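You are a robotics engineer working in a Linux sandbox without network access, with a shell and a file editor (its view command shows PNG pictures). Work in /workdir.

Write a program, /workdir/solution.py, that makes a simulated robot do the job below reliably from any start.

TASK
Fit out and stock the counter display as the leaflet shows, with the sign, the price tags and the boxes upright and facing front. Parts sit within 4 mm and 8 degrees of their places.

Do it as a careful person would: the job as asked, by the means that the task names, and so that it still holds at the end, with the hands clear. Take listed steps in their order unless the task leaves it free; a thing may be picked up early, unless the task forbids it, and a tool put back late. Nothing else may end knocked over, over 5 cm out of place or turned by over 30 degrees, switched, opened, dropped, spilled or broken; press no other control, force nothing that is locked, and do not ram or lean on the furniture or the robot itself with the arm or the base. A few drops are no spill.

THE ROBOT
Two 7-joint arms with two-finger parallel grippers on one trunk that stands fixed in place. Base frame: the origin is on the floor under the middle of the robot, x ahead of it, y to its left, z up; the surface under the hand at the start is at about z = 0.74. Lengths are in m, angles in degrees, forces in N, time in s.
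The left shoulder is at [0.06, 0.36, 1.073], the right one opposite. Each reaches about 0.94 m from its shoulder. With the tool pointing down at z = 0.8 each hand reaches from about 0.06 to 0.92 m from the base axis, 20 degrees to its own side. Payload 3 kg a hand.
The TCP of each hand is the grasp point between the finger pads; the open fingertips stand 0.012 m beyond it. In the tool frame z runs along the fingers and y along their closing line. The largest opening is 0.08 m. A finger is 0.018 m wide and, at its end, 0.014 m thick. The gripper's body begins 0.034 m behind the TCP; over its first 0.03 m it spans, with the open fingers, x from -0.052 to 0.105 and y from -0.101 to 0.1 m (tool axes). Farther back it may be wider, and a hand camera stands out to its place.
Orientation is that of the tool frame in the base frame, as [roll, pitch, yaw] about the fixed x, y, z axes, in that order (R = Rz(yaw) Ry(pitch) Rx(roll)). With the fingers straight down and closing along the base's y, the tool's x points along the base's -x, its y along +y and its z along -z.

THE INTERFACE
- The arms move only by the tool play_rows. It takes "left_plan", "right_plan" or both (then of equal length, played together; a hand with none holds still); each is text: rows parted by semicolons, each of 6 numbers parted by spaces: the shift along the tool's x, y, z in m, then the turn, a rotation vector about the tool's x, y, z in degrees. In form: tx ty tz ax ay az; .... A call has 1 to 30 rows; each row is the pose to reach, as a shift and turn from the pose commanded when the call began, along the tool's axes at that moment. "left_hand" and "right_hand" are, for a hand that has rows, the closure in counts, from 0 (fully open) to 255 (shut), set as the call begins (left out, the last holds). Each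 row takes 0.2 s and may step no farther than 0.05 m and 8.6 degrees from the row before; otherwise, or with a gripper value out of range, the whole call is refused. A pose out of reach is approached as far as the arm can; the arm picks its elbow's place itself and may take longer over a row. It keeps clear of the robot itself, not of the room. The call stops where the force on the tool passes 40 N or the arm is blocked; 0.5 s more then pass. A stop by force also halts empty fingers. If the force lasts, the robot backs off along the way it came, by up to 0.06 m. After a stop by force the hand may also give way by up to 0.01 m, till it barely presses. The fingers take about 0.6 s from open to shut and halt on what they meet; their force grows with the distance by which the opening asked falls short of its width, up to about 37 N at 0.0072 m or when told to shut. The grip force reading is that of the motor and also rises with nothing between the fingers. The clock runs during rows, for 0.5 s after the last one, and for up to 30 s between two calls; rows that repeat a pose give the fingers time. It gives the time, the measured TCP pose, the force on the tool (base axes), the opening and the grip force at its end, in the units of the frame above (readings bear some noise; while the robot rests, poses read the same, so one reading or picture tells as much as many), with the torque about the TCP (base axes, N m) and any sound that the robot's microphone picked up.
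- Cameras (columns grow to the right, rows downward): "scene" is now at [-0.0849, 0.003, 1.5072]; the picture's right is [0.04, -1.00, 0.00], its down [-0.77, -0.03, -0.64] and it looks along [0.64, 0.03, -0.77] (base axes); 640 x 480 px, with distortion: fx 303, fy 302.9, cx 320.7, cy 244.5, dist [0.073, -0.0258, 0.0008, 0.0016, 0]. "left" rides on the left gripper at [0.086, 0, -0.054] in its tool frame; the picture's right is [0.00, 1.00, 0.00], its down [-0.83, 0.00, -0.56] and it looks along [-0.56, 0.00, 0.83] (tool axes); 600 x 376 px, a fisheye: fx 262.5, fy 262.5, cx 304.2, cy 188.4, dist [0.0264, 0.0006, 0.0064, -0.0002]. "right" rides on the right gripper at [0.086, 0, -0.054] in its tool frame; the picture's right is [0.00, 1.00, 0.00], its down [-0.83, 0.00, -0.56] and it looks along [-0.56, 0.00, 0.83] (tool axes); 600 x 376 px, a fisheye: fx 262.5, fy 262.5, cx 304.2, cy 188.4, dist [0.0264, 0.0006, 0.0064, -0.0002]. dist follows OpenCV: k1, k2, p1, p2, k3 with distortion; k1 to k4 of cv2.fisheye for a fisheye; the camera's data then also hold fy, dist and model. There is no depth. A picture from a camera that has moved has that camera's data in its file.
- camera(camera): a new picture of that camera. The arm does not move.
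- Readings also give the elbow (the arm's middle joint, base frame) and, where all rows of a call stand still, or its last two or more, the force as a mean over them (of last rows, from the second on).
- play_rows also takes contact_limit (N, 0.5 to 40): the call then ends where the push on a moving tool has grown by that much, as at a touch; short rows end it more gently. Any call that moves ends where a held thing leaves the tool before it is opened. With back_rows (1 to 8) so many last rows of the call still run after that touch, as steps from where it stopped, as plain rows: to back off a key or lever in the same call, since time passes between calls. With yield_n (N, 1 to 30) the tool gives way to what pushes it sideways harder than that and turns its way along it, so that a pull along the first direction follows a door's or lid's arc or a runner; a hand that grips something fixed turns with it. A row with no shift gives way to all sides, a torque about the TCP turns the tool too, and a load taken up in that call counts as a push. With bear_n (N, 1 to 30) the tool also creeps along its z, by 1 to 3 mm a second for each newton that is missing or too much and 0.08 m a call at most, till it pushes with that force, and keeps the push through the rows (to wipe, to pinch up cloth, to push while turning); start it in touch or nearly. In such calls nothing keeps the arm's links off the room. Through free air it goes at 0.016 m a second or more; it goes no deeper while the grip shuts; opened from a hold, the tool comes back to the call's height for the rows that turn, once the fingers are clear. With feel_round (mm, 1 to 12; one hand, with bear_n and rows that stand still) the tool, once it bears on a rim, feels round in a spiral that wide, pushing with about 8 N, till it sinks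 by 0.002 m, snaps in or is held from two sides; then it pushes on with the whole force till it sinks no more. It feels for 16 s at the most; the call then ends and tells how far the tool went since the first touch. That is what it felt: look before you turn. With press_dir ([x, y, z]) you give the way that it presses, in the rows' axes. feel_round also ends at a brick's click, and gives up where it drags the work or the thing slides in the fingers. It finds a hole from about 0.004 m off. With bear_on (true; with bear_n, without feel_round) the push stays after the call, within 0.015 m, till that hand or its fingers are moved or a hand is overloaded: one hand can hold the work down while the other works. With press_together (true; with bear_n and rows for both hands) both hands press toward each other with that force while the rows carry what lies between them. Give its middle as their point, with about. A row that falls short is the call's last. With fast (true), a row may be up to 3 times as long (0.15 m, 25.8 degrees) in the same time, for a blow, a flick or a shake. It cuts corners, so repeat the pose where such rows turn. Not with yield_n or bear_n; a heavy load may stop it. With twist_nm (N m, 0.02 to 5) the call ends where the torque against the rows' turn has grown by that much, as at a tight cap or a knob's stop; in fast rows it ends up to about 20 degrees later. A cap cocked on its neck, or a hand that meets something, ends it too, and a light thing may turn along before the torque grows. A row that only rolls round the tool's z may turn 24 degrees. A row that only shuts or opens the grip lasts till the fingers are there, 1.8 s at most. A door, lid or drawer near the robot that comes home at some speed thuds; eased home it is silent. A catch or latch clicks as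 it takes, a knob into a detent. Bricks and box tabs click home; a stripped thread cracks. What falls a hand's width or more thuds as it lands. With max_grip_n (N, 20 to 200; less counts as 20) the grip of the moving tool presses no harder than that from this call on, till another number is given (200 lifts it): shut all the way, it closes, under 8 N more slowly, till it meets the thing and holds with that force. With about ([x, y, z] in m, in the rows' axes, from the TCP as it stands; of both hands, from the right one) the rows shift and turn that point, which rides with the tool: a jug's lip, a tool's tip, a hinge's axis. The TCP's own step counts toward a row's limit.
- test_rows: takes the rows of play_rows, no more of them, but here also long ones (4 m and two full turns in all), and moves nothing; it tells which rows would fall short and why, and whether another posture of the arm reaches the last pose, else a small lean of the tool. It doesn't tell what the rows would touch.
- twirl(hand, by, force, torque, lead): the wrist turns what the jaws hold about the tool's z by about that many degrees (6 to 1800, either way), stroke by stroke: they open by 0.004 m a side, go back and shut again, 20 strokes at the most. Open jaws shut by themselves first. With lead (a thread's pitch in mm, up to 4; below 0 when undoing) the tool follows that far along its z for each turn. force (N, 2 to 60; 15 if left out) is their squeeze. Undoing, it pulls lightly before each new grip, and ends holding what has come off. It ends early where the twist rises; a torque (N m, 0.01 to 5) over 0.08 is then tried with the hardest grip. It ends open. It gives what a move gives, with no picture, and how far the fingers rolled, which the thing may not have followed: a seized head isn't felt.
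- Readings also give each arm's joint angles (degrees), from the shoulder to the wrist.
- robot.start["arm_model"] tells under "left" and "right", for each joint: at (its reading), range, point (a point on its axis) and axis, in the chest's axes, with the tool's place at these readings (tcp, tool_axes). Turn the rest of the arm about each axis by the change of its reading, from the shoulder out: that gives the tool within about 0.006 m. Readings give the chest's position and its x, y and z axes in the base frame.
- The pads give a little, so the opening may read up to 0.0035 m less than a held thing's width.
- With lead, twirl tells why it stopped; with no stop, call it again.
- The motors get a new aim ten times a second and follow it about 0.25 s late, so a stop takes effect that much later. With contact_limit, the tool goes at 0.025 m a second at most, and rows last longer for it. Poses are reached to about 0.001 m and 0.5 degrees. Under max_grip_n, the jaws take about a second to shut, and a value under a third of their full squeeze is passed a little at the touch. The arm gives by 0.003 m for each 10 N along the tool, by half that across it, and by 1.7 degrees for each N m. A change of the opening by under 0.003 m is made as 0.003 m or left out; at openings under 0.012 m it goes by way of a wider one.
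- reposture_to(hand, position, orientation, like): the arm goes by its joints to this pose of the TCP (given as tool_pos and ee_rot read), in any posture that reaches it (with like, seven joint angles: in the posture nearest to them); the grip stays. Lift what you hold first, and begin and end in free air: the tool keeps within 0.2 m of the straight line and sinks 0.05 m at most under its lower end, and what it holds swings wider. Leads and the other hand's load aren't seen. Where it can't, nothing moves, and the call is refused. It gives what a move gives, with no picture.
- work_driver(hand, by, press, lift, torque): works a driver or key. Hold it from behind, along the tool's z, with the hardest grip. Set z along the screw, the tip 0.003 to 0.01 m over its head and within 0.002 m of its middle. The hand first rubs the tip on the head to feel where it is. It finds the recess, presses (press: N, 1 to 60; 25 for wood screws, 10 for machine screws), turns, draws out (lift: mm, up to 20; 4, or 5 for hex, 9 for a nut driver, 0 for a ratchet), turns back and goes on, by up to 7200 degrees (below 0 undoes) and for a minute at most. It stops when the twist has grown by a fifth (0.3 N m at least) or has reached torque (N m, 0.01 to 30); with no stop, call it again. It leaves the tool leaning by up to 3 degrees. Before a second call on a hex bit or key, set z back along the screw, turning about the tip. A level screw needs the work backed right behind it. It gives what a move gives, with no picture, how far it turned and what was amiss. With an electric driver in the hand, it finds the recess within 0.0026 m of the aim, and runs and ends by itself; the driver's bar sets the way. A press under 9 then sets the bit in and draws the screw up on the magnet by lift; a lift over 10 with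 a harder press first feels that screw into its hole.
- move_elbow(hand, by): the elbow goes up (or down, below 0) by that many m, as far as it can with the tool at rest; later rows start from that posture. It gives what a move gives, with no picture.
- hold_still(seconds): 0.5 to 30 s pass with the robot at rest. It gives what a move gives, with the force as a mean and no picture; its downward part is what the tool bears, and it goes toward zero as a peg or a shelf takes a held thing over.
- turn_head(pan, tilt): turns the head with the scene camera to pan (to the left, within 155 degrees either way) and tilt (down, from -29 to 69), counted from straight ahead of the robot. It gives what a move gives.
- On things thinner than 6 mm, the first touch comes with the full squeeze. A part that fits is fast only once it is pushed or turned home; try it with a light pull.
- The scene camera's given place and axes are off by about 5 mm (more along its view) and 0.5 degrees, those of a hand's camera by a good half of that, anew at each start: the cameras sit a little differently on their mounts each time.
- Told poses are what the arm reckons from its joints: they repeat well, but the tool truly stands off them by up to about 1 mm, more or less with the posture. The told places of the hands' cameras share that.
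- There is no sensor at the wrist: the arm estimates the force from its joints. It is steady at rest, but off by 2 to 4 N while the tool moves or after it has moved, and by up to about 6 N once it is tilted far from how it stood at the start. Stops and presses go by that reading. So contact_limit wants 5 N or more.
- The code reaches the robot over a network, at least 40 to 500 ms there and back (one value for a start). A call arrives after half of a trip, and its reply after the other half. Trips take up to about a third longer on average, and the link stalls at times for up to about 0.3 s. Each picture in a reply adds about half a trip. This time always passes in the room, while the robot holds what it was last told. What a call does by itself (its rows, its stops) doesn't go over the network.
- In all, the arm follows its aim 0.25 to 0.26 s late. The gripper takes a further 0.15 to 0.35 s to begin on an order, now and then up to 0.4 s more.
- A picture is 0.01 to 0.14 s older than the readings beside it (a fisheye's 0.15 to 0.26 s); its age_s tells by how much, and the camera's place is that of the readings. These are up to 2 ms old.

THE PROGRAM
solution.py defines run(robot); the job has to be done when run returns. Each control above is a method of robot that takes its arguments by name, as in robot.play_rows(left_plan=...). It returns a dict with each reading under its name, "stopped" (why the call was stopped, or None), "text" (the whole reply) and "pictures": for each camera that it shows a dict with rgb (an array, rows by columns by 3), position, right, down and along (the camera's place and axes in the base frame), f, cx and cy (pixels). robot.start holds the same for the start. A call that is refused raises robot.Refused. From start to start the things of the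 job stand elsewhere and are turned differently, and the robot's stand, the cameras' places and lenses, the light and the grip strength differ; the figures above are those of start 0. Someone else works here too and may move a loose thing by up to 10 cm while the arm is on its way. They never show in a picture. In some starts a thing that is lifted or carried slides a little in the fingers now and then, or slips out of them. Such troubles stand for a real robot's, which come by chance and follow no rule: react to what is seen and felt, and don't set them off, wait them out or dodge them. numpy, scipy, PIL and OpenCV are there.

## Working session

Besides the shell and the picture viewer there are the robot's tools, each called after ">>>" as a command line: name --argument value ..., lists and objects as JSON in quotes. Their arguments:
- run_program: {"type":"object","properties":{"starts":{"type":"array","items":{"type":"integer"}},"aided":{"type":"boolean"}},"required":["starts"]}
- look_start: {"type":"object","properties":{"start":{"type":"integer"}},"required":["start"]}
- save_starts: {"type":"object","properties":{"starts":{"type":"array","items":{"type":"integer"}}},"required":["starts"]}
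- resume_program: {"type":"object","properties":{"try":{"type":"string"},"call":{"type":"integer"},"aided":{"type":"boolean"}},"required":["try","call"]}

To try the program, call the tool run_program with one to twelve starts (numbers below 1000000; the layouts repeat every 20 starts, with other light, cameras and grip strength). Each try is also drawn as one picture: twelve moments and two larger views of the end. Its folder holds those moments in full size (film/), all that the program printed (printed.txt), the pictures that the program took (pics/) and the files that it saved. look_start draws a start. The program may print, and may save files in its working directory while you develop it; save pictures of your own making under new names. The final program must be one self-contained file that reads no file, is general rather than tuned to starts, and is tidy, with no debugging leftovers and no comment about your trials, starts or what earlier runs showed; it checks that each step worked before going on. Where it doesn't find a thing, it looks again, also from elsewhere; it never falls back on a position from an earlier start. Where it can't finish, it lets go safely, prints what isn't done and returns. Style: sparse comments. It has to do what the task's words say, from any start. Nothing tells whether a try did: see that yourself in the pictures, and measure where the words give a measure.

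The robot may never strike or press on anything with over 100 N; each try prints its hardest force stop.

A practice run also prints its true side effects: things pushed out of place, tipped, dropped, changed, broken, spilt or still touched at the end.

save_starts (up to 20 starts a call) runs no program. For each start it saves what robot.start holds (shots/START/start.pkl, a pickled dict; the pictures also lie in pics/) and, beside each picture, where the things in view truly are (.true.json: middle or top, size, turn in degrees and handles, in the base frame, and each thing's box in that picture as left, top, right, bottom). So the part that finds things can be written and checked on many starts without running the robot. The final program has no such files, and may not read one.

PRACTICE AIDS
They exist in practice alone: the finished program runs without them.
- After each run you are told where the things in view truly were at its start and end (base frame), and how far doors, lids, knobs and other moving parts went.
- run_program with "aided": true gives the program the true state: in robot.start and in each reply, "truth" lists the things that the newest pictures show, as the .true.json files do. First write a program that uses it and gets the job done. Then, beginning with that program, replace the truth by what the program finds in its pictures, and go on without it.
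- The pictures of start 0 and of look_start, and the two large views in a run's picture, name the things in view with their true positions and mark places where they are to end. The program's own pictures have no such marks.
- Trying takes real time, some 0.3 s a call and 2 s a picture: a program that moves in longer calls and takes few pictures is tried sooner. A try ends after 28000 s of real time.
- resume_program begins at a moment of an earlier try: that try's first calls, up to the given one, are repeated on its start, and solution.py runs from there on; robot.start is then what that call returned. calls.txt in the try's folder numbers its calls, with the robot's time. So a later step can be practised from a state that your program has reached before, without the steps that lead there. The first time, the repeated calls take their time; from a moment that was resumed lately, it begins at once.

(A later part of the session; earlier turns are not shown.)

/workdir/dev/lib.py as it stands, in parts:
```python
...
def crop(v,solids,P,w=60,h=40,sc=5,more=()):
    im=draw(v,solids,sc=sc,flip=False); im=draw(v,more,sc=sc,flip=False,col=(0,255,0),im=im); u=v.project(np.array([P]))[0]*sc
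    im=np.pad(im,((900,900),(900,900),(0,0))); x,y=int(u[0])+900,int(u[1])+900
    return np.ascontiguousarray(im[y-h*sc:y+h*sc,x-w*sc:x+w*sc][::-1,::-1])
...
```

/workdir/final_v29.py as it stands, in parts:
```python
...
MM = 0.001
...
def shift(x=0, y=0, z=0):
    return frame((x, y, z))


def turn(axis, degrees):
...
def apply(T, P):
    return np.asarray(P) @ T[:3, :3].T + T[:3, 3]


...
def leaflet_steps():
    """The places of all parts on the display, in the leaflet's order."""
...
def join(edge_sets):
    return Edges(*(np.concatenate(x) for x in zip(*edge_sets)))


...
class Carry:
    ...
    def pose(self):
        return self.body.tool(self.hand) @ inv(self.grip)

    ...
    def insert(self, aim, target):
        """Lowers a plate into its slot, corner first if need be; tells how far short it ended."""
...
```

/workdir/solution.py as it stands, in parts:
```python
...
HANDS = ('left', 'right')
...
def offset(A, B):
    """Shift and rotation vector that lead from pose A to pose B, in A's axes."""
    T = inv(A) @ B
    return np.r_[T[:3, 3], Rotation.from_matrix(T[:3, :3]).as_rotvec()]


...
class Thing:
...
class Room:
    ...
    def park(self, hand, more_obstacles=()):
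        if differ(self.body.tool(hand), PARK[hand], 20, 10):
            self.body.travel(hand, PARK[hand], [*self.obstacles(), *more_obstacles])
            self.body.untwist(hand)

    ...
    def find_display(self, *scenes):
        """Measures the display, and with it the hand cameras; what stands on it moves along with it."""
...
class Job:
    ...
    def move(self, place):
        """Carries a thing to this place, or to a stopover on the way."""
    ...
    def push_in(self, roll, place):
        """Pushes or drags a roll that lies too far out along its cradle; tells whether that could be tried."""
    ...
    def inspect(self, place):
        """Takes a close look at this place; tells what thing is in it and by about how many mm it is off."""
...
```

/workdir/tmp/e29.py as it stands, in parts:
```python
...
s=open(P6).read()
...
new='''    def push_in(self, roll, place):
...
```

View /workdir/runs/063_start414/film.png

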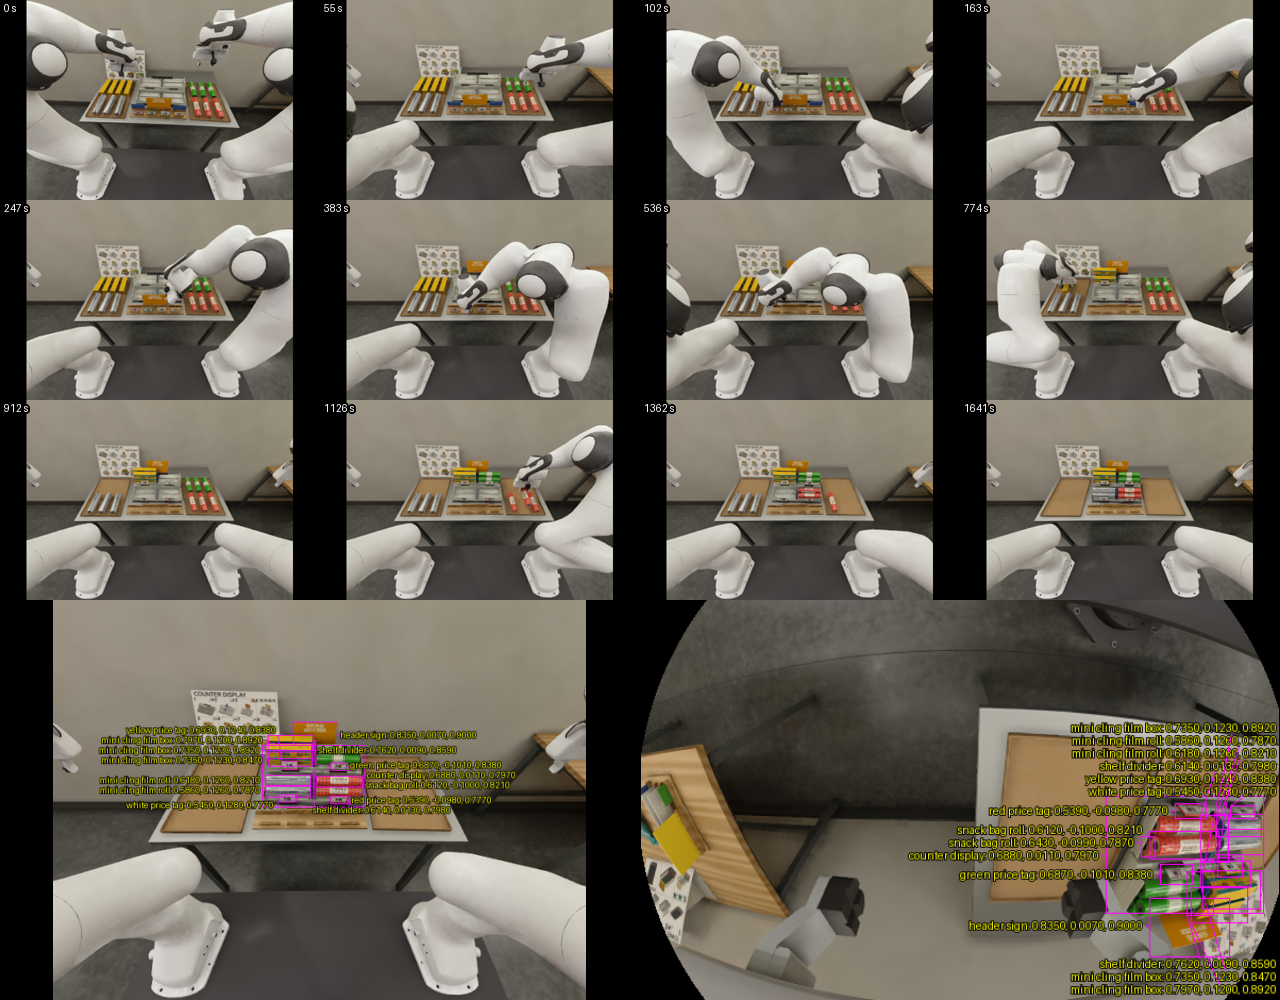

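```bash
cd /workdir; cat > tmp/end063.txt <<'E'
412 D 650 175 -87;W 497 279 777 -86;R 510 53 777 -87;Y 645 288 838 -87;G 658 62 838 -87;d 724 179 859 3;d 576 171 798 -177;S 797 182 900 -87;s 570 283 821 -87;s 538 281 787 -87;s 601 284 787 -87;b 688 290 892 -87;b 688 289 847 -86;b 749 292 892 -87;b 748 293 847 -86;r 583 58 821 93
413 D 599 38 -87;W 447 142 777 -87;R 459 -83 777 -87;Y 595 150 838 -87;G 607 -74 838 -87;d 525 34 798 3;d 674 42 859 -177;S 744 45 900 -87;s 488 146 787 93;s 520 145 821 -87;s 552 149 787 -87;b 638 152 892 -87;b 637 152 847 -87;b 699 155 892 -87;r 564 -77 787 93;r 500 -80 787 93
414 D 688 11 -92;W 545 128 777 -92;R 539 -98 777 -92;Y 693 124 838 -92;G 687 -101 838 -91;d 762 9 859 -2;d 614 13 798 178;S 835 7 900 -91;s 618 126 821 -92;s 586 126 787 -92;s 649 125 787 -92;b 735 123 847 -92;b 797 120 892 -92;b 735 123 892 -92;r 612 -100 821 -92;r 643 -99 787 88
415 D 587 98 -91;W 443 214 777 -91;R 438 -12 777 -91;Y 591 211 838 -91;G 586 -14 838 -91;d 514 99 798 -1;d 661 97 859 179;S 733 94 900 -91;s 484 213 787 89;s 516 212 821 -91;s 548 212 787 -91;b 633 210 892 -91;b 633 210 847 -91;b 695 208 892 -91;b 694 208 847 -91;r 480 -13 787 88
416 D 635 84 -92;W 493 203 777 -92;R 484 -24 777 -92;Y 641 196 838 -92;G 632 -29 838 -92;d 561 86 798 -2;d 708 81 859 177;S 782 77 900 -92;s 566 200 821 88;s 535 200 787 -92;s 598 198 787 -92;b 684 194 892 -92;b 683 194 847 -92;b 745 191 892 -92;r 589 -27 787 -92;r 525 -24 787 88
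417 D 590 28 -93;W 449 146 777 -93;R 438 -78 777 -92;Y 597 140 838 -93;G 586 -85 838 -92;d 516 31 798 -3;d 663 24 859 -2;S 736 20 900 -93;s 490 145 787 88;s 554 143 787 87;s 522 144 821 -93;b 639 138 892 -92;b 638 138 847 -92;b 700 135 892 -93;r 543 -83 787 -93;r 479 -81 787 87
418 D 591 156 -92;W 449 275 777 -92;R 440 50 777 -92;Y 597 269 838 -92;G 588 44 838 -92;d 518 159 798 -3;d 665 153 859 178;S 737 149 900 -92;s 554 270 787 -92;s 522 271 820 88;s 490 273 787 -92;b 701 264 892 -92;b 640 267 892 -92;b 638 267 847 -93;r 544 45 787 -92;r 513 48 820 88
419 D 706 50 -91;W 561 165 777 -90;R 558 -61 777 -91;Y 709 162 838 -91;G 706 -63 838 -91;d 781 49 859 179;d 632 51 798 179;S 851 48 900 -91;s 666 164 787 -91;s 633 165 821 -91;s 602 164 787 -91;b 751 161 892 -90;b 751 161 847 -91;b 813 161 892 -91;r 663 -61 787 -91;r 600 -61 787 -91
420 D 699 -27 1;W 591 -176 777 2;R 815 -171 777 1;Y 586 -28 838 2;G 811 -23 838 1;d 701 -100 798 91;d 698 47 859 -89;S 696 120 900 1;s 587 -71 787 -179;s 590 -103 820 -179;s 590 -135 787 1;b 583 75 847 2;b 584 75 892 2;b 585 14 892 1;b 585 14 847 2;r 813 -66 787 1
421 D 605 31 -95;W 468 154 777 -95;R 450 -69 777 -94;Y 616 143 838 -95;G 597 -82 838 -95;d 532 36 798 -5;d 679 25 859 -5;S 751 18 900 -95;s 573 147 787 -95;s 509 151 787 85;s 541 148 820 -95;b 659 140 847 -95;b 719 134 892 -94;b 656 138 892 -94;b 719 133 847 -94;r 554 -77 787 -95
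427 D 740 136 2;W 632 -14 777 2;R 857 -7 777 2;Y 627 134 838 2;G 852 142 838 2;d 738 210 859 92;d 742 63 798 -88;S 736 283 900 2;s 630 59 820 2;s 631 27 787 2;s 629 91 787 2;b 623 237 847 3;b 627 175 847 2;b 624 236 892 2;b 626 173 892 2;r 854 98 787 2
428 D 723 112 -8;W 590 -16 777 -8;R 814 -48 777 -8;Y 611 130 838 -8;G 835 98 838 -8;d 734 186 859 -98;d 713 40 798 -98;S 745 260 900 -8;s 604 87 787 172;s 602 56 821 172;s 597 25 787 -8;b 625 232 847 -8;b 627 232 892 -8;b 618 172 892 -8;b 618 171 847 -8;r 819 -8 787 -8
E
cat > tmp/endchk.py <<'E'
import sys; sys.path.insert(0,'/workdir')
from final_v29 import *
steps=leaflet_steps()
key={'W':'white tag','R':'red tag','Y':'yellow tag','G':'green tag','d':'divider','S':'sign','s':'silver','b':'box','r':'red roll'}
for line in open(sys.argv[1]):
    n,rest=line.split(' ',1); items=[i.split() for i in rest.split(';')]
    x,y,yaw=map(float,items[0][1:]); out=[]
    best=None
    for dy in np.linspace(-.5,.5,11):
        D=shift(x*MM,y*MM,.74)@turn('z',yaw+dy); res=[]
        for k,*v in items[1:]:
            p=apply(inv(D),np.array(v[:3],float)*MM)
            pl=min([s for s in steps if key[k] in s.name],key=lambda s:norm(s.pose[:3,3]-p))
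            e=(p-pl.pose[:3,3])/MM; per=360 if k in 'WRYGSb' else 180
            a=(float(v[3])-yaw-90*(k=='d')+per/2)%per-per/2
            res.append((norm(e),pl.name,np.round(e,1),a))
        c=sum(r[2][1]**2 for r in res if 'tag' in r[1] or 'roll' in r[1])+sum(r[2][0]**2 for r in res if 'divider' in r[1])
        if best is None or c<best[0]: best=(c,res)
    res=sorted(best[1],key=lambda r:-r[0])
    print(n,'distinct',len({r[1] for r in res}),'max turn',max(abs(r[3]) for r in res),'; '.join(f'{r[1]} {r[0]:.1f} {r[2]}' for r in res[:2]))
E
python3 tmp/endchk.py tmp/end063.txt
python3 - <<'E'
from PIL import Image, ImageDraw
import glob
ims=[]
for d in sorted(glob.glob('/workdir/runs/063_start*')):
    f=sorted(glob.glob(d+'/film/*.png'))[-1]
    im=Image.open(f).convert('RGB'); ims.append((d[-3:],im))
print(ims[0][1].size)
W=Image.new('RGB',(4*480,3*360))
for i,(n,im) in enumerate(ims):
    w,h=im.size
    c=im.crop((int(w*.3),int(h*.2),int(w*.7),int(h*.6))).resize((480,360),Image.LANCZOS)
    ImageDraw.Draw(c).text((4,4),n,fill='red'); W.paste(c,(i%4*480,i//4*360))
W.save('/workdir/tmp/a.png')
E
```

```text
412 distinct 15 max turn 1.0 sign 1.9 [ 1.7 -0.1  0.8]; red tag 1.9 [ 1.  -1.3 -1. ]
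413 distinct 15 max turn 0.0 sign 2.4 [ 0.6 -2.1  0.8]; silver roll, front 1.6 [-1.2 -1.1  0. ]
414 distinct 15 max turn 1.0 red roll, back 1.4 [-1.4 -0.   0. ]; white tag 1.3 [-0.7 -0.3 -1. ]
415 distinct 15 max turn 1.0 sign 1.9 [ 1.2 -1.3  0.8]; red tag 1.6 [ 0.3 -1.2 -1. ]
416 distinct 15 max turn 1.0 red tag 2.0 [ 1.5 -0.8 -1. ]; upper divider 1.8 [ 0.1 -1.7  0.4]
417 distinct 15 max turn 1.0 red roll, front 2.3 [ 1.8 -1.4  0. ]; white tag 2.0 [ 1.5 -0.9 -1. ]
418 distinct 15 max turn 1.0 red roll, top 1.8 [-1.5 -0.5 -1. ]; sign 1.8 [ 1.1 -1.1  0.8]
419 distinct 15 max turn 1.0 sign 2.5 [ 0.5 -2.3  0.8]; silver roll, top 2.0 [-1.7 -1.1  0. ]
420 distinct 15 max turn 1.0 silver roll, top 2.0 [ 1.7 -0.2 -1. ]; silver roll, front 1.5 [ 0.9 -1.2  0. ]
421 distinct 15 max turn 1.0 top box, front 2.5 [ 1.8 -1.8 -0.1]; box, back 1.7 [ 1.7 -0.1 -0.1]
427 distinct 15 max turn 1.0 top box, front 3.3 [-0.2 -3.3 -0.1]; top box, back 1.8 [-0.1 -1.8 -0.1]
428 distinct 15 max turn 0.0 sign 2.5 [0.4 2.3 0.8]; box, back 2.0 [-1.8 -1.  -0.1]
(640, 400)
```

View /workdir/tmp/a.png

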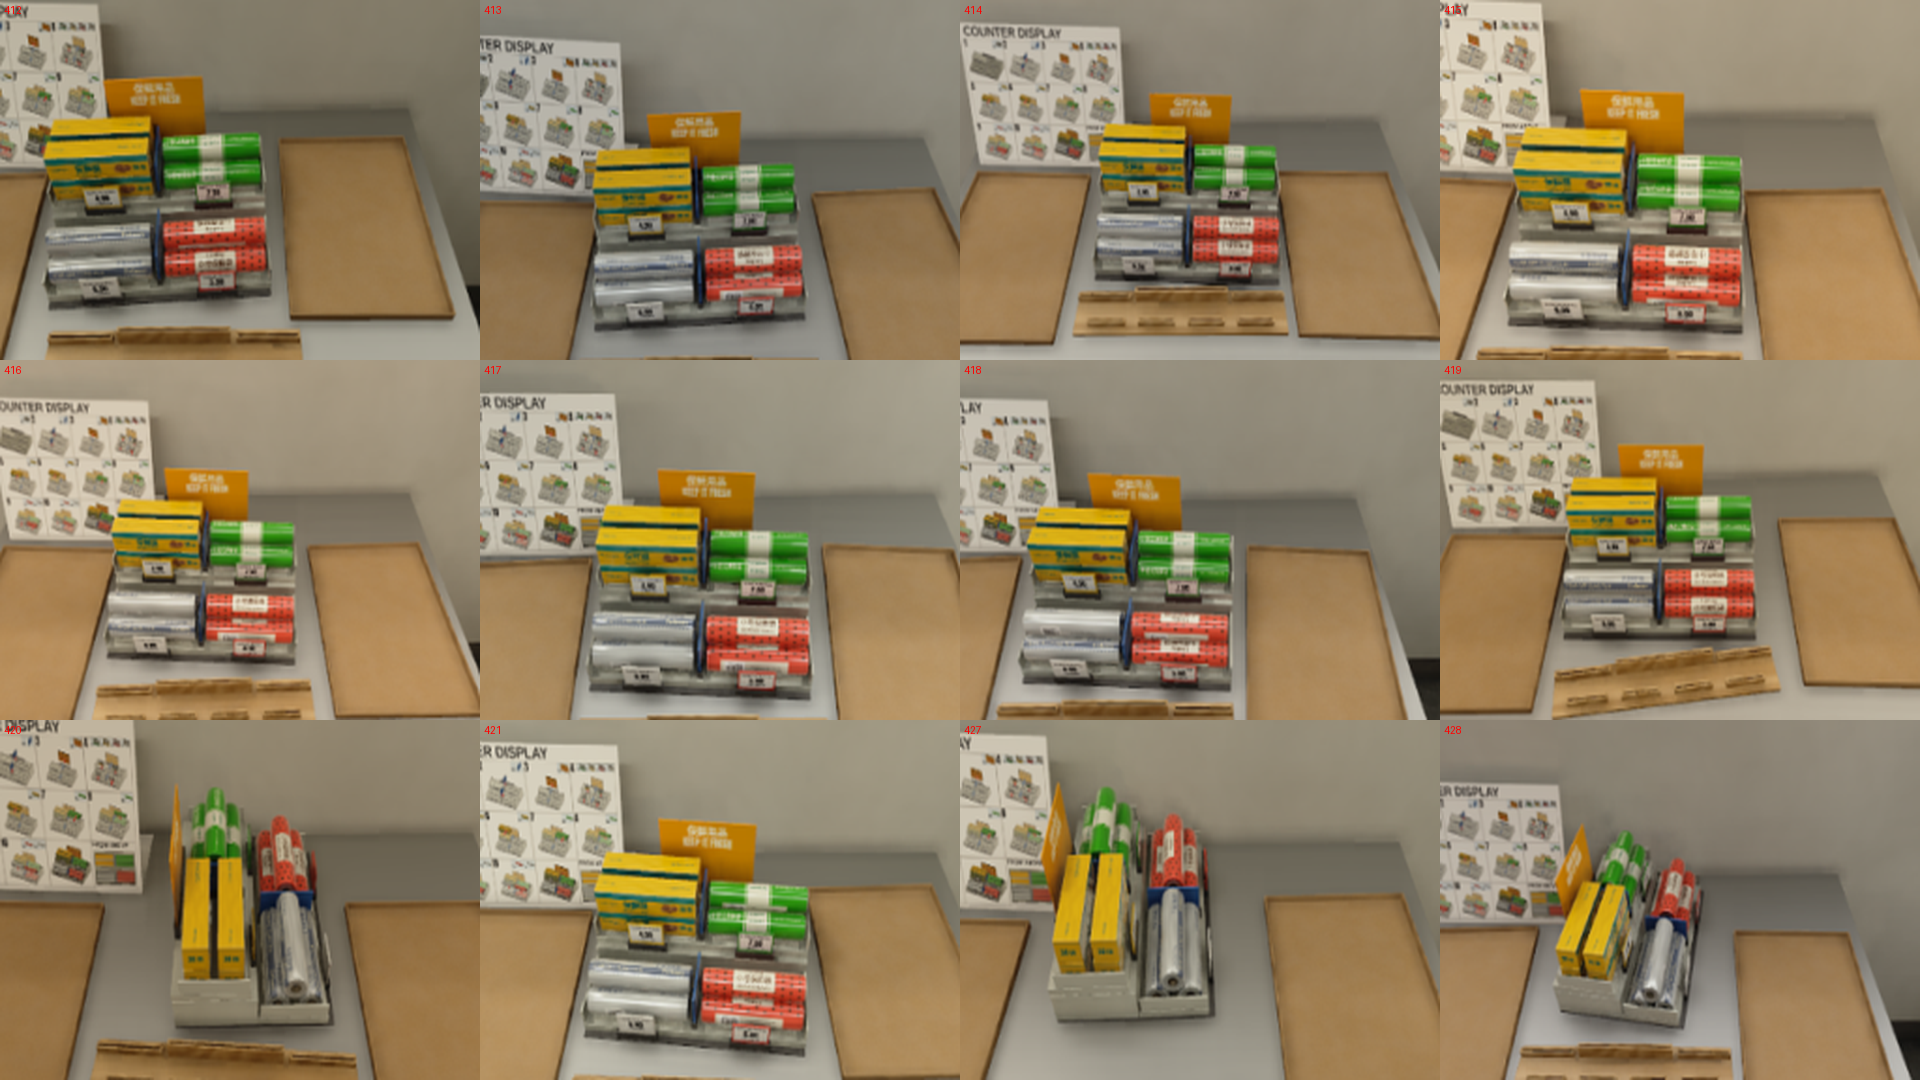

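```bash
cd /workdir; for s in 412 413 414 415 416 417 418 419 420 421 427 428; do echo -n "$s bear:"; grep -c bear_n runs/063_start$s/calls.txt; done; head -5 runs/063_start414/calls.txt | cut -c1-200; grep -n "left the tool" runs/063_*/calls.txt | cut -c1-200; grep -n "#" solution.py | cut -c1-170 | head -70
```

```text
412 bear:0
413 bear:0
414 bear:0
415 bear:0
416 bear:0
417 bear:0
418 bear:0
419 bear:0
420 bear:0
421 bear:0
427 bear:0
428 bear:0
1 3.9 s play_rows
2 7.7 s play_rows
3 8.8 s turn_head
4 9.0 s camera
5 14.4 s play_rows
20:# ---------------------------------------------------------------- geometry
94:# A box, or if round a cylinder along its x axis.
107:# ---------------------------------------------------------------- the kit
108:# A thing's x runs along it, its z up, and its printed front faces -y.
128:        self.overturned = 0  # the turn about x from this pose to a box's true one, if its top is not up
129:        self.fallen = False  # whether it is a plate that is not in a slot
156:# The display's x runs to the right, its y to the back and its z up from the table; in mm.
213:# ---------------------------------------------------------------- the hand
241:# ---------------------------------------------------------------- pictures
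262:# Hue from and to in degrees, and the saturations at which the colour begins and is sure.
377:# ---------------------------------------------------------------- fitting models to edges
400:            if 0 <= endward[0] < 0.3 * norm(e[1:]):  # an end face seen at a graze is too dim to count
417:# Model points; the pixels they move outward per metre; the pixels to the edge found; its weight.
424:    # A white plate's top may merge with what lies behind it, but never with the duller faces under it.
477:# The pose; the share of the visible outline that met an edge; how many points did; that share at the ends.
567:# ---------------------------------------------------------------- prints and held things
655:# ---------------------------------------------------------------- searching by colour
829:# ---------------------------------------------------------------- reach and clearance
873:        for forearm in (100, -100):  # a nearly level tool needs another first guess
944:# ---------------------------------------------------------------- choosing grasps
946:# pick and grip: the tool's pose in the thing's frame, taking and setting down; wide and slack: the
947:# openings for that; release: where the thing is let go, just over its seat if the fingers lack room.
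951:# How far from its middle a roll may be held without swinging down, in mm for each newton of squeeze.
969:    skew = 12 * (kind == BOX and abs(tilt(thing.pose)) > 25)  # the closing jaws square it up
1005:    # On letting go the jaws swing wide for a moment. A roll that they nudge rolls back, a box stays off its place.
1089:    if across != 1:  # a free edge should stick out for the other hand, away from the camera and the palm
1124:# The hand that has a plate next and its grip; the plate's goal; the giver's pose if it changes hands for that.
1142:        if inverted:  # held by its foot, it has to change hands once more
1187:# ---------------------------------------------------------------- moving and looking
1317:                self.call('hold_still', seconds=1)  # the arm still sways, and pictures lag behind
1340:# ---------------------------------------------------------------- what is where
1365:        self.steady = False  # whether the display has been doubted and found in its place
1605:# ---------------------------------------------------------------- the job
1607:# Where a hand holds a thing up, and where the other hand then looks at it from the side.
1610:# By how many mm a thing that sits well in its slot or cradle may seem to be off.
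1970:        deeper = 2.5 * MM * thing.fallen  # so that the fingertips get right down to what it lies on
2049:        rolls = kind.form == 'roll'  # then it goes half as far as the fingertips
2060:        if 'top' in place.name:  # lengthwise it would take the box under it along
```

>>> resume_program --try "062_start348" --call 713 --aided false

```text
start 348: the program crashed; ended at 1566 s after 0 calls; force stops 0; side effects: none; picture: runs/064_start348/film.png
truly, at the start (base frame, m): counter display middle [0.723, 0.112, 0.797], turned -8.0 degrees; white price tag middle [0.355, 0.069, 0.779], turned -91.0 degrees; red price tag middle [0.358, 0.289, 0.779], turned -91.0 degrees; yellow price tag middle [0.353, -0.041, 0.779], turned -91.0 degrees; green price tag middle [0.356, 0.179, 0.779], turned -91.0 degrees; shelf divider middle [0.416, 0.298, 0.784], turned -91.0 degrees; shelf divider middle [0.411, -0.052, 0.784], turned -91.0 degrees; header sign middle [0.414, 0.123, 0.825], turned -91.0 degrees; mini cling film roll middle [0.43, 0.453, 0.767], turned 4.0 degrees; mini cling film roll middle [0.426, 0.54, 0.767], turned 0.0 degrees; mini cling film roll middle [0.422, 0.628, 0.767], turned 3.0 degrees; mini cling film box middle [0.655, 0.442, 0.766], turned 3.0 degrees; mini cling film box middle [0.652, 0.517, 0.766], turned 1.0 degrees; mini cling film box middle [0.649, 0.592, 0.766], turned 3.0 degrees; mini cling film box middle [0.645, 0.667, 0.766], turned 1.0 degrees; snack bag roll middle [0.416, -0.204, 0.767], turned -180.0 degrees
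truly, at the end (base frame, m): counter display middle [0.723, 0.112, 0.797], turned -8.0 degrees; white price tag middle [0.59, -0.016, 0.777], turned -8.0 degrees; red price tag middle [0.813, -0.049, 0.777], turned -9.0 degrees; yellow price tag middle [0.611, 0.13, 0.838], turned -8.0 degrees; green price tag middle [0.835, 0.098, 0.838], turned -8.0 degrees; shelf divider middle [0.734, 0.187, 0.859], turned -98.0 degrees; shelf divider middle [0.713, 0.04, 0.798], turned -98.0 degrees; header sign middle [0.745, 0.257, 0.9], turned -8.0 degrees; mini cling film roll middle [0.43, 0.453, 0.767], turned 4.0 degrees; mini cling film roll middle [0.426, 0.54, 0.767], turned 0.0 degrees; mini cling film roll middle [0.422, 0.628, 0.767], turned 3.0 degrees; mini cling film box middle [0.625, 0.231, 0.847], turned -8.0 degrees; mini cling film box middle [0.627, 0.233, 0.892], turned -8.0 degrees; mini cling film box middle [0.618, 0.172, 0.892], turned -8.0 degrees; mini cling film box middle [0.617, 0.17, 0.847], turned -8.0 degrees; snack bag roll middle [0.416, -0.204, 0.767], turned -180.0 degrees
Traceback (most recent call last):
  File "solution.py", line 2155, in run
    job = Job(robot)
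  File "solution.py", line 1884, in __init__
    self.body = Body(robot)
                ~~~~^^^^^^^
  File "solution.py", line 1220, in __init__
    self.lenses = {hand: View(robot.start['pictures'][hand], hand=hand, opening=OPEN) for hand in HANDS}
                              ~~~~~~~~~~~~~~~~~~~~~~~^^^^^^
KeyError: 'left'
```

```bash
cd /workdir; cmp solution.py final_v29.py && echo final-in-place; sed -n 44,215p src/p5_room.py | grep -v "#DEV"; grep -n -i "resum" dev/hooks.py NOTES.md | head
```

```text
final-in-place
        return (abs(apply(inv(self.display), pose[:3, 3]))[:2] < BASE[0].half[:2]).all()

    def park(self, hand, more_obstacles=()):
        if differ(self.body.tool(hand), PARK[hand], 20, 10):
            self.body.travel(hand, PARK[hand], [*self.obstacles(), *more_obstacles])
            self.body.untwist(hand)

    def go(self, hand, pose):
        self.park(other(hand))
        self.body.travel(hand, pose, self.obstacles())

    def overviews(self):
        """Pictures of the table from the head, with the hands out of the way."""
        for pan in (0, 25, -25):
            for hand in HANDS:
                self.park(hand)
            self.body.call('turn_head', pan=pan, tilt=50)
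            yield self.body.look('scene')

    def look_at(self, centre, points, distance, hands=HANDS, yaw=0, asides=(0,), shun=None):
        body = self.body
        choices = [(cost + 2 * norm(centre - body.arms[hand].points[0]), hand, pose) for hand in hands
                   for cost, pose in body.vantages(hand, centre, points, distance, yaw, asides, self.obstacles(), shun)]
        if not choices:
            raise Setback('there is no place to look from')
        _, hand, pose = min(choices, key=lambda c: c[0])
        self.go(hand, pose)
        body.untwist(hand)
        if body.opening(hand) < OPEN - 4 * MM:
            body.grip(hand, OPEN)
        return body.look(hand)

    def look_closely(self, thing, hands, yaw, shun=None):
        """A picture of one thing from above and, unless it is a roll, a little from its front."""
        front = np.sign((turn('z', yaw) @ DOWN)[:3, 1] @ thing.pose[:3, 1]) or 1
        asides = {'plate': (0.4, -0.4), 'box': (0.5, -0.5), 'roll': (0, 0.3, -0.3)}[thing.kind.form]
        top = raised(thing.pose, thing.kind.half[2] * 0.7)[:3, 3]
        distance = 0.155 + 0.7 * thing.kind.half[0]
        return self.look_at(top, rim_points(thing), distance, hands, yaw, [a * front for a in asides], shun)

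    def survey(self):
        scene = next(self.overviews())
        for _, pose in spot_leaflet(scene)[:1]:
            self.fixtures += placed(pose, [LEAFLET._replace(half=LEAFLET.half + 0.015)])
        for kind in (SIGN, DIVIDER, BOX, SILVER, RED, GREEN):
            self.glimpsed += self.glimpse(scene, kind)[:self.missing(kind)]
        self.find_display(scene)
        for kinds in GROUPS:
            rough = [t for t in self.glimpsed if t.kind in kinds]
            if rough:
                centre = np.median([t.pose[:3, 3] for t in rough], 0) - np.array([0.03, 0, 0.02]) * (SIGN in kinds)
                points = np.concatenate([rim_points(t) for t in rough])
                view = self.look_at(centre, np.r_[[centre], points[norm(points - centre, axis=1) < 0.3]], 0.33)
                self.glimpsed = [t for t in self.glimpsed if t not in rough]
                for kind in kinds:
                    self.detect(view, kind, centre, 0.28)
        for kinds in GROUPS[::-1]:
            clues = [t.pose[:3, 3] for t in self.things if t.kind in kinds]
            for kind in kinds:
                while self.missing(kind) and self.search(kind, clues and [np.mean(clues, 0)]):
                    pass
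        self.rack = [s for t in self.things if t.kind.form == 'plate' for s in holder(t)]

    def find_display(self, *scenes):
        """Measures the display, and with it the hand cameras; what stands on it moves along with it."""
        known = [] if self.display is None else [self.display]
        riders = [(t, inv(pose) @ t.pose) for pose in known for t in self.things if self.on_display(t.pose)]
        points = grid((-220, -110, 0, 110, 220), (-150, 0, 150), [120])

        def assume(pose):
            self.display = pose
            for thing, seat in riders:
                thing.pose = pose @ seat

        spotted = (pose for scene in chain(scenes, self.overviews()) for _, pose in spot_display(scene)[:2])
        for rough in chain(known, spotted):
            assume(rough)
            views = [self.look_at(apply(rough, (0, 0, 0.05)), apply(rough, points), 0.31, [hand], side * yaw)
                     for hand, side in zip(HANDS, (1, -1)) for yaw in (20, -45, -110)]
            if not any(rough is pose for pose in known):
                for _, pose in spot_display(views[1], rough)[:1]:
                    assume(pose)
            fit, mounts = calibrate(views, self.display, [t.solid for t in self.things + self.glimpsed])
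            self.steady = fit.support > 0.35 and any(not differ(pose, fit.pose, 3, 1) for pose in known)
            if fit.support > 0.5:
                assume(fit.pose)
                self.body.mounts = mounts
                self.body.whites = {h: np.median([v.white for v in views if v.hand == h], 0) for h in HANDS}
            if fit.support > 0.5 or self.steady:
                return
        raise Setback('the display was not found')

    def glimpse(self, scene, kind):
        """Rough places of things of this kind that aren't known yet."""
        found = [Thing(kind, pose) for _, pose in spot(scene, kind, (0.55, 0, footing(kind)), 0.8, 4 * MM)]
        return [t for t in found if not any(known.kind == kind and overlap(t, known) for known in self.things)]

    def detect(self, view, kind, centre, extent):
        """Adds the missing things of this kind that the picture shows; tells whether there were any."""
        found, before = [], len(self.things)
        for score, pose in spot(view, kind, (*centre[:2], footing(kind)), extent, 2 * MM):
            thing = Thing(kind, pose)
            fit = fit_thing([view], thing, self.blockers(thing), spread(10, 10, 0.3, 0, 0, 5))
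            in_sight = view.shows(rim_points(thing), self.obstacles()).mean() > 0.45
            bare_table = kind == SILVER and fit.ends < 0.55
            if in_sight and not bare_table and fit.support > max(0.55, 0.22 / score) and fit.count > 15:
                away = fit.pose[0, 1 if kind.form == 'plate' else 0] > 0
                found.append((score * fit.support, Thing(kind, fit.pose @ turn('z', 0 if away else 180))))
        for _, thing in sorted(found, key=lambda f: -f[0]):
            if self.missing(kind) and not any(overlap(thing, known) for known in self.things):
                self.things.append(thing)
        return len(self.things) > before

    def scan(self, kind, centre, yaw):
        with suppress(Setback):
            view = self.look_at(centre, centre + grid((-100, 0, 100), (-100, 0, 100), [40]), 0.3, yaw=yaw)
            return self.detect(view, kind, centre, 0.28)
        return False

    def circle(self, centre):
        """Pictures of a spot from three sides."""
        points, first = centre + grid((-60, 0, 60), (-60, 0, 60), [20]), RANDOM.uniform(-25, 25)
        return [self.look_at(centre, points, 0.24, yaw=first + yaw) for yaw in (0, 70, -70)]

    def hunt(self, kind, origin):
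        """Looks for a plate that fell from origin, however it lies; tells whether it turned up."""
        centre = np.r_[origin[:2, 3], TABLE + (0.065 if self.on_display(origin) else 0.015)]
        views, thing = self.circle(centre), Thing(kind, origin)
        thing.fallen = True
        blockers = self.blockers(thing)
        for view in views:
            view.cover([t.solid for t in self.things if not t.fallen])
        fit = find_fallen(views, kind, origin, [BARE_TABLE, *placed(self.display, BASE + TIERS)], blockers)
        if fit.support < 0.7 or fit.ends < 0.55 or fit.count < 60:
            return False
        thing.pose = righted(views, Thing(kind, fit.pose @ turn('x', 180 * (fit.pose[2, 2] < 0))), blockers)
        upright = shift(*thing.pose[:2, 3], footing(kind)) @ turn('z', heading(thing.pose))
        in_rack = any(not differ(upright, slot.pose @ turn('z', yaw), 30, 5) for slot in self.rack for yaw in (0, 180))
        self.things.append(Thing(kind, upright) if in_rack and not differ(upright, thing.pose, 4, 6) else thing)
        return True

    def search(self, kind, clues=()):
        """Looks from one place after another for a missing thing; tells whether it turned up."""
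        with suppress(Setback):
            if kind in self.dropped and self.hunt(kind, self.dropped[kind]):
                return True
        glimpses = (t.pose[:3, 3] for scene in self.overviews() for t in self.glimpse(scene, kind)[:2])
        spots = chain(product(clues, (60, -60, 0)), ((centre, 0) for centre in chain(glimpses, RASTER)))
        return any(self.scan(kind, centre, yaw) for centre, yaw in spots)

    def recover(self, thing, last_seen):
        self.things.remove(thing)
        if thing.kind.form == 'plate':
            self.dropped[thing.kind] = last_seen
        self.search(thing.kind, [np.r_[last_seen[:2, 3], footing(thing.kind)]])

    def review(self, things):
        """Looks again at what lies loose round these things, as it may have been moved."""
        near = [t for t in self.things if any(not differ(t.pose, thing.pose, 200, 180) for thing in things)]
        for thing in near:
            if thing in self.things and not thing.on_end and (thing in things or not self.on_display(thing.pose)):
                with suppress(Setback):
                    self.confirm(thing, HANDS, 0)

    def orient(self, box, views, yaw):
        """Finds out by its stripe which way a box lies, looking from other sides if need be."""
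        ways, blockers = list(product((0, 90, -90, 180), (0, 180))), self.blockers(box)
        poses = [box.pose @ turn('z', flip) @ turn('x', roll) for roll, flip in ways]
```

```bash
cd /workdir; cp final_v29.py solution.py; cat >> solution.py <<'E'


def run(robot):
    pictures = dict(robot.start['pictures'])
    for name in ('left', 'right', 'scene'):
        pictures.update(robot.camera(camera=name)['pictures'])
    robot.start['pictures'] = pictures
    job = Job(robot)
    room = job.room
    room.display = shift(.7234, .1111, .7397) @ turn('z', -8.1)
    names = [p.name for p in job.steps]
    last = names.index('red roll, front')
    room.things = [Thing(p.kind, room.display @ p.pose) for p in job.steps[:last + 1]]
    room.find_display()
    place = job.steps[last]
    drag = job.drag

    def told(thing, move, aside=0):
        result = drag(thing, move, aside)
        print('drag', np.round(move[:3, 3] / MM, 1), result)
        return result
    job.drag = told

    def report(tag):
        for p in job.steps[last - 1:last + 1]:
            thing, error = job.inspect(p)
            print(tag, p.name, round(error, 1), np.round(offset(room.display @ p.pose, thing.pose)[:3] / MM, 1))
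    job.outlooks = {p.name: (['right'], 0) for p in job.steps[last - 1:last + 1]}
    report('before')
    thing, error = job.inspect(place)
    print('push_in', job.push_in(thing, place))
    report('after')
    for hand in HANDS:
        room.park(hand)
E
python3 -c "import solution"
```

```text
(no output)
```

>>> resume_program --try "062_start348" --call 713 --aided false

```text
start 348: the program ran to its end; ended at 1653 s after 46 calls; force stops 0; side effects: none; picture: runs/065_start348/film.png
truly, at the start (base frame, m): counter display middle [0.723, 0.112, 0.797], turned -8.0 degrees; white price tag middle [0.355, 0.069, 0.779], turned -91.0 degrees; red price tag middle [0.358, 0.289, 0.779], turned -91.0 degrees; yellow price tag middle [0.353, -0.041, 0.779], turned -91.0 degrees; green price tag middle [0.356, 0.179, 0.779], turned -91.0 degrees; shelf divider middle [0.416, 0.298, 0.784], turned -91.0 degrees; shelf divider middle [0.411, -0.052, 0.784], turned -91.0 degrees; header sign middle [0.414, 0.123, 0.825], turned -91.0 degrees; mini cling film roll middle [0.43, 0.453, 0.767], turned 4.0 degrees; mini cling film roll middle [0.426, 0.54, 0.767], turned 0.0 degrees; mini cling film roll middle [0.422, 0.628, 0.767], turned 3.0 degrees; mini cling film box middle [0.655, 0.442, 0.766], turned 3.0 degrees; mini cling film box middle [0.652, 0.517, 0.766], turned 1.0 degrees; mini cling film box middle [0.649, 0.592, 0.766], turned 3.0 degrees; mini cling film box middle [0.645, 0.667, 0.766], turned 1.0 degrees; snack bag roll middle [0.416, -0.204, 0.767], turned -180.0 degrees
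truly, at the end (base frame, m): counter display middle [0.723, 0.112, 0.797], turned -8.0 degrees; white price tag middle [0.59, -0.016, 0.777], turned -8.0 degrees; red price tag middle [0.813, -0.049, 0.777], turned -9.0 degrees; yellow price tag middle [0.611, 0.13, 0.838], turned -8.0 degrees; green price tag middle [0.835, 0.098, 0.838], turned -8.0 degrees; shelf divider middle [0.734, 0.187, 0.859], turned -98.0 degrees; shelf divider middle [0.713, 0.04, 0.798], turned -98.0 degrees; header sign middle [0.745, 0.257, 0.9], turned -8.0 degrees; mini cling film roll middle [0.43, 0.453, 0.767], turned 4.0 degrees; mini cling film roll middle [0.426, 0.54, 0.767], turned 0.0 degrees; mini cling film roll middle [0.422, 0.628, 0.767], turned 3.0 degrees; mini cling film box middle [0.625, 0.231, 0.847], turned -8.0 degrees; mini cling film box middle [0.627, 0.233, 0.892], turned -8.0 degrees; mini cling film box middle [0.618, 0.172, 0.892], turned -8.0 degrees; mini cling film box middle [0.617, 0.17, 0.847], turned -8.0 degrees; snack bag roll middle [0.416, -0.204, 0.767], turned -180.0 degrees
before red roll, back 1.2 [ 0.7 -2.4 -0.1]
before red roll, front 4.7 [4.7 0.4 0.5]
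drag [-5.1  0.7  0. ] True
push_in True
after red roll, back 1.2 [ 0.7 -2.5 -0.1]
after red roll, front 1.6 [1.6 0.2 0.5]
```

```bash
cd /workdir; cp solution.py tmp/drag_harness.py; cp final_v29.py solution.py; cmp solution.py runs/063_start412/solution.py && echo restored
```

```text
restored
```

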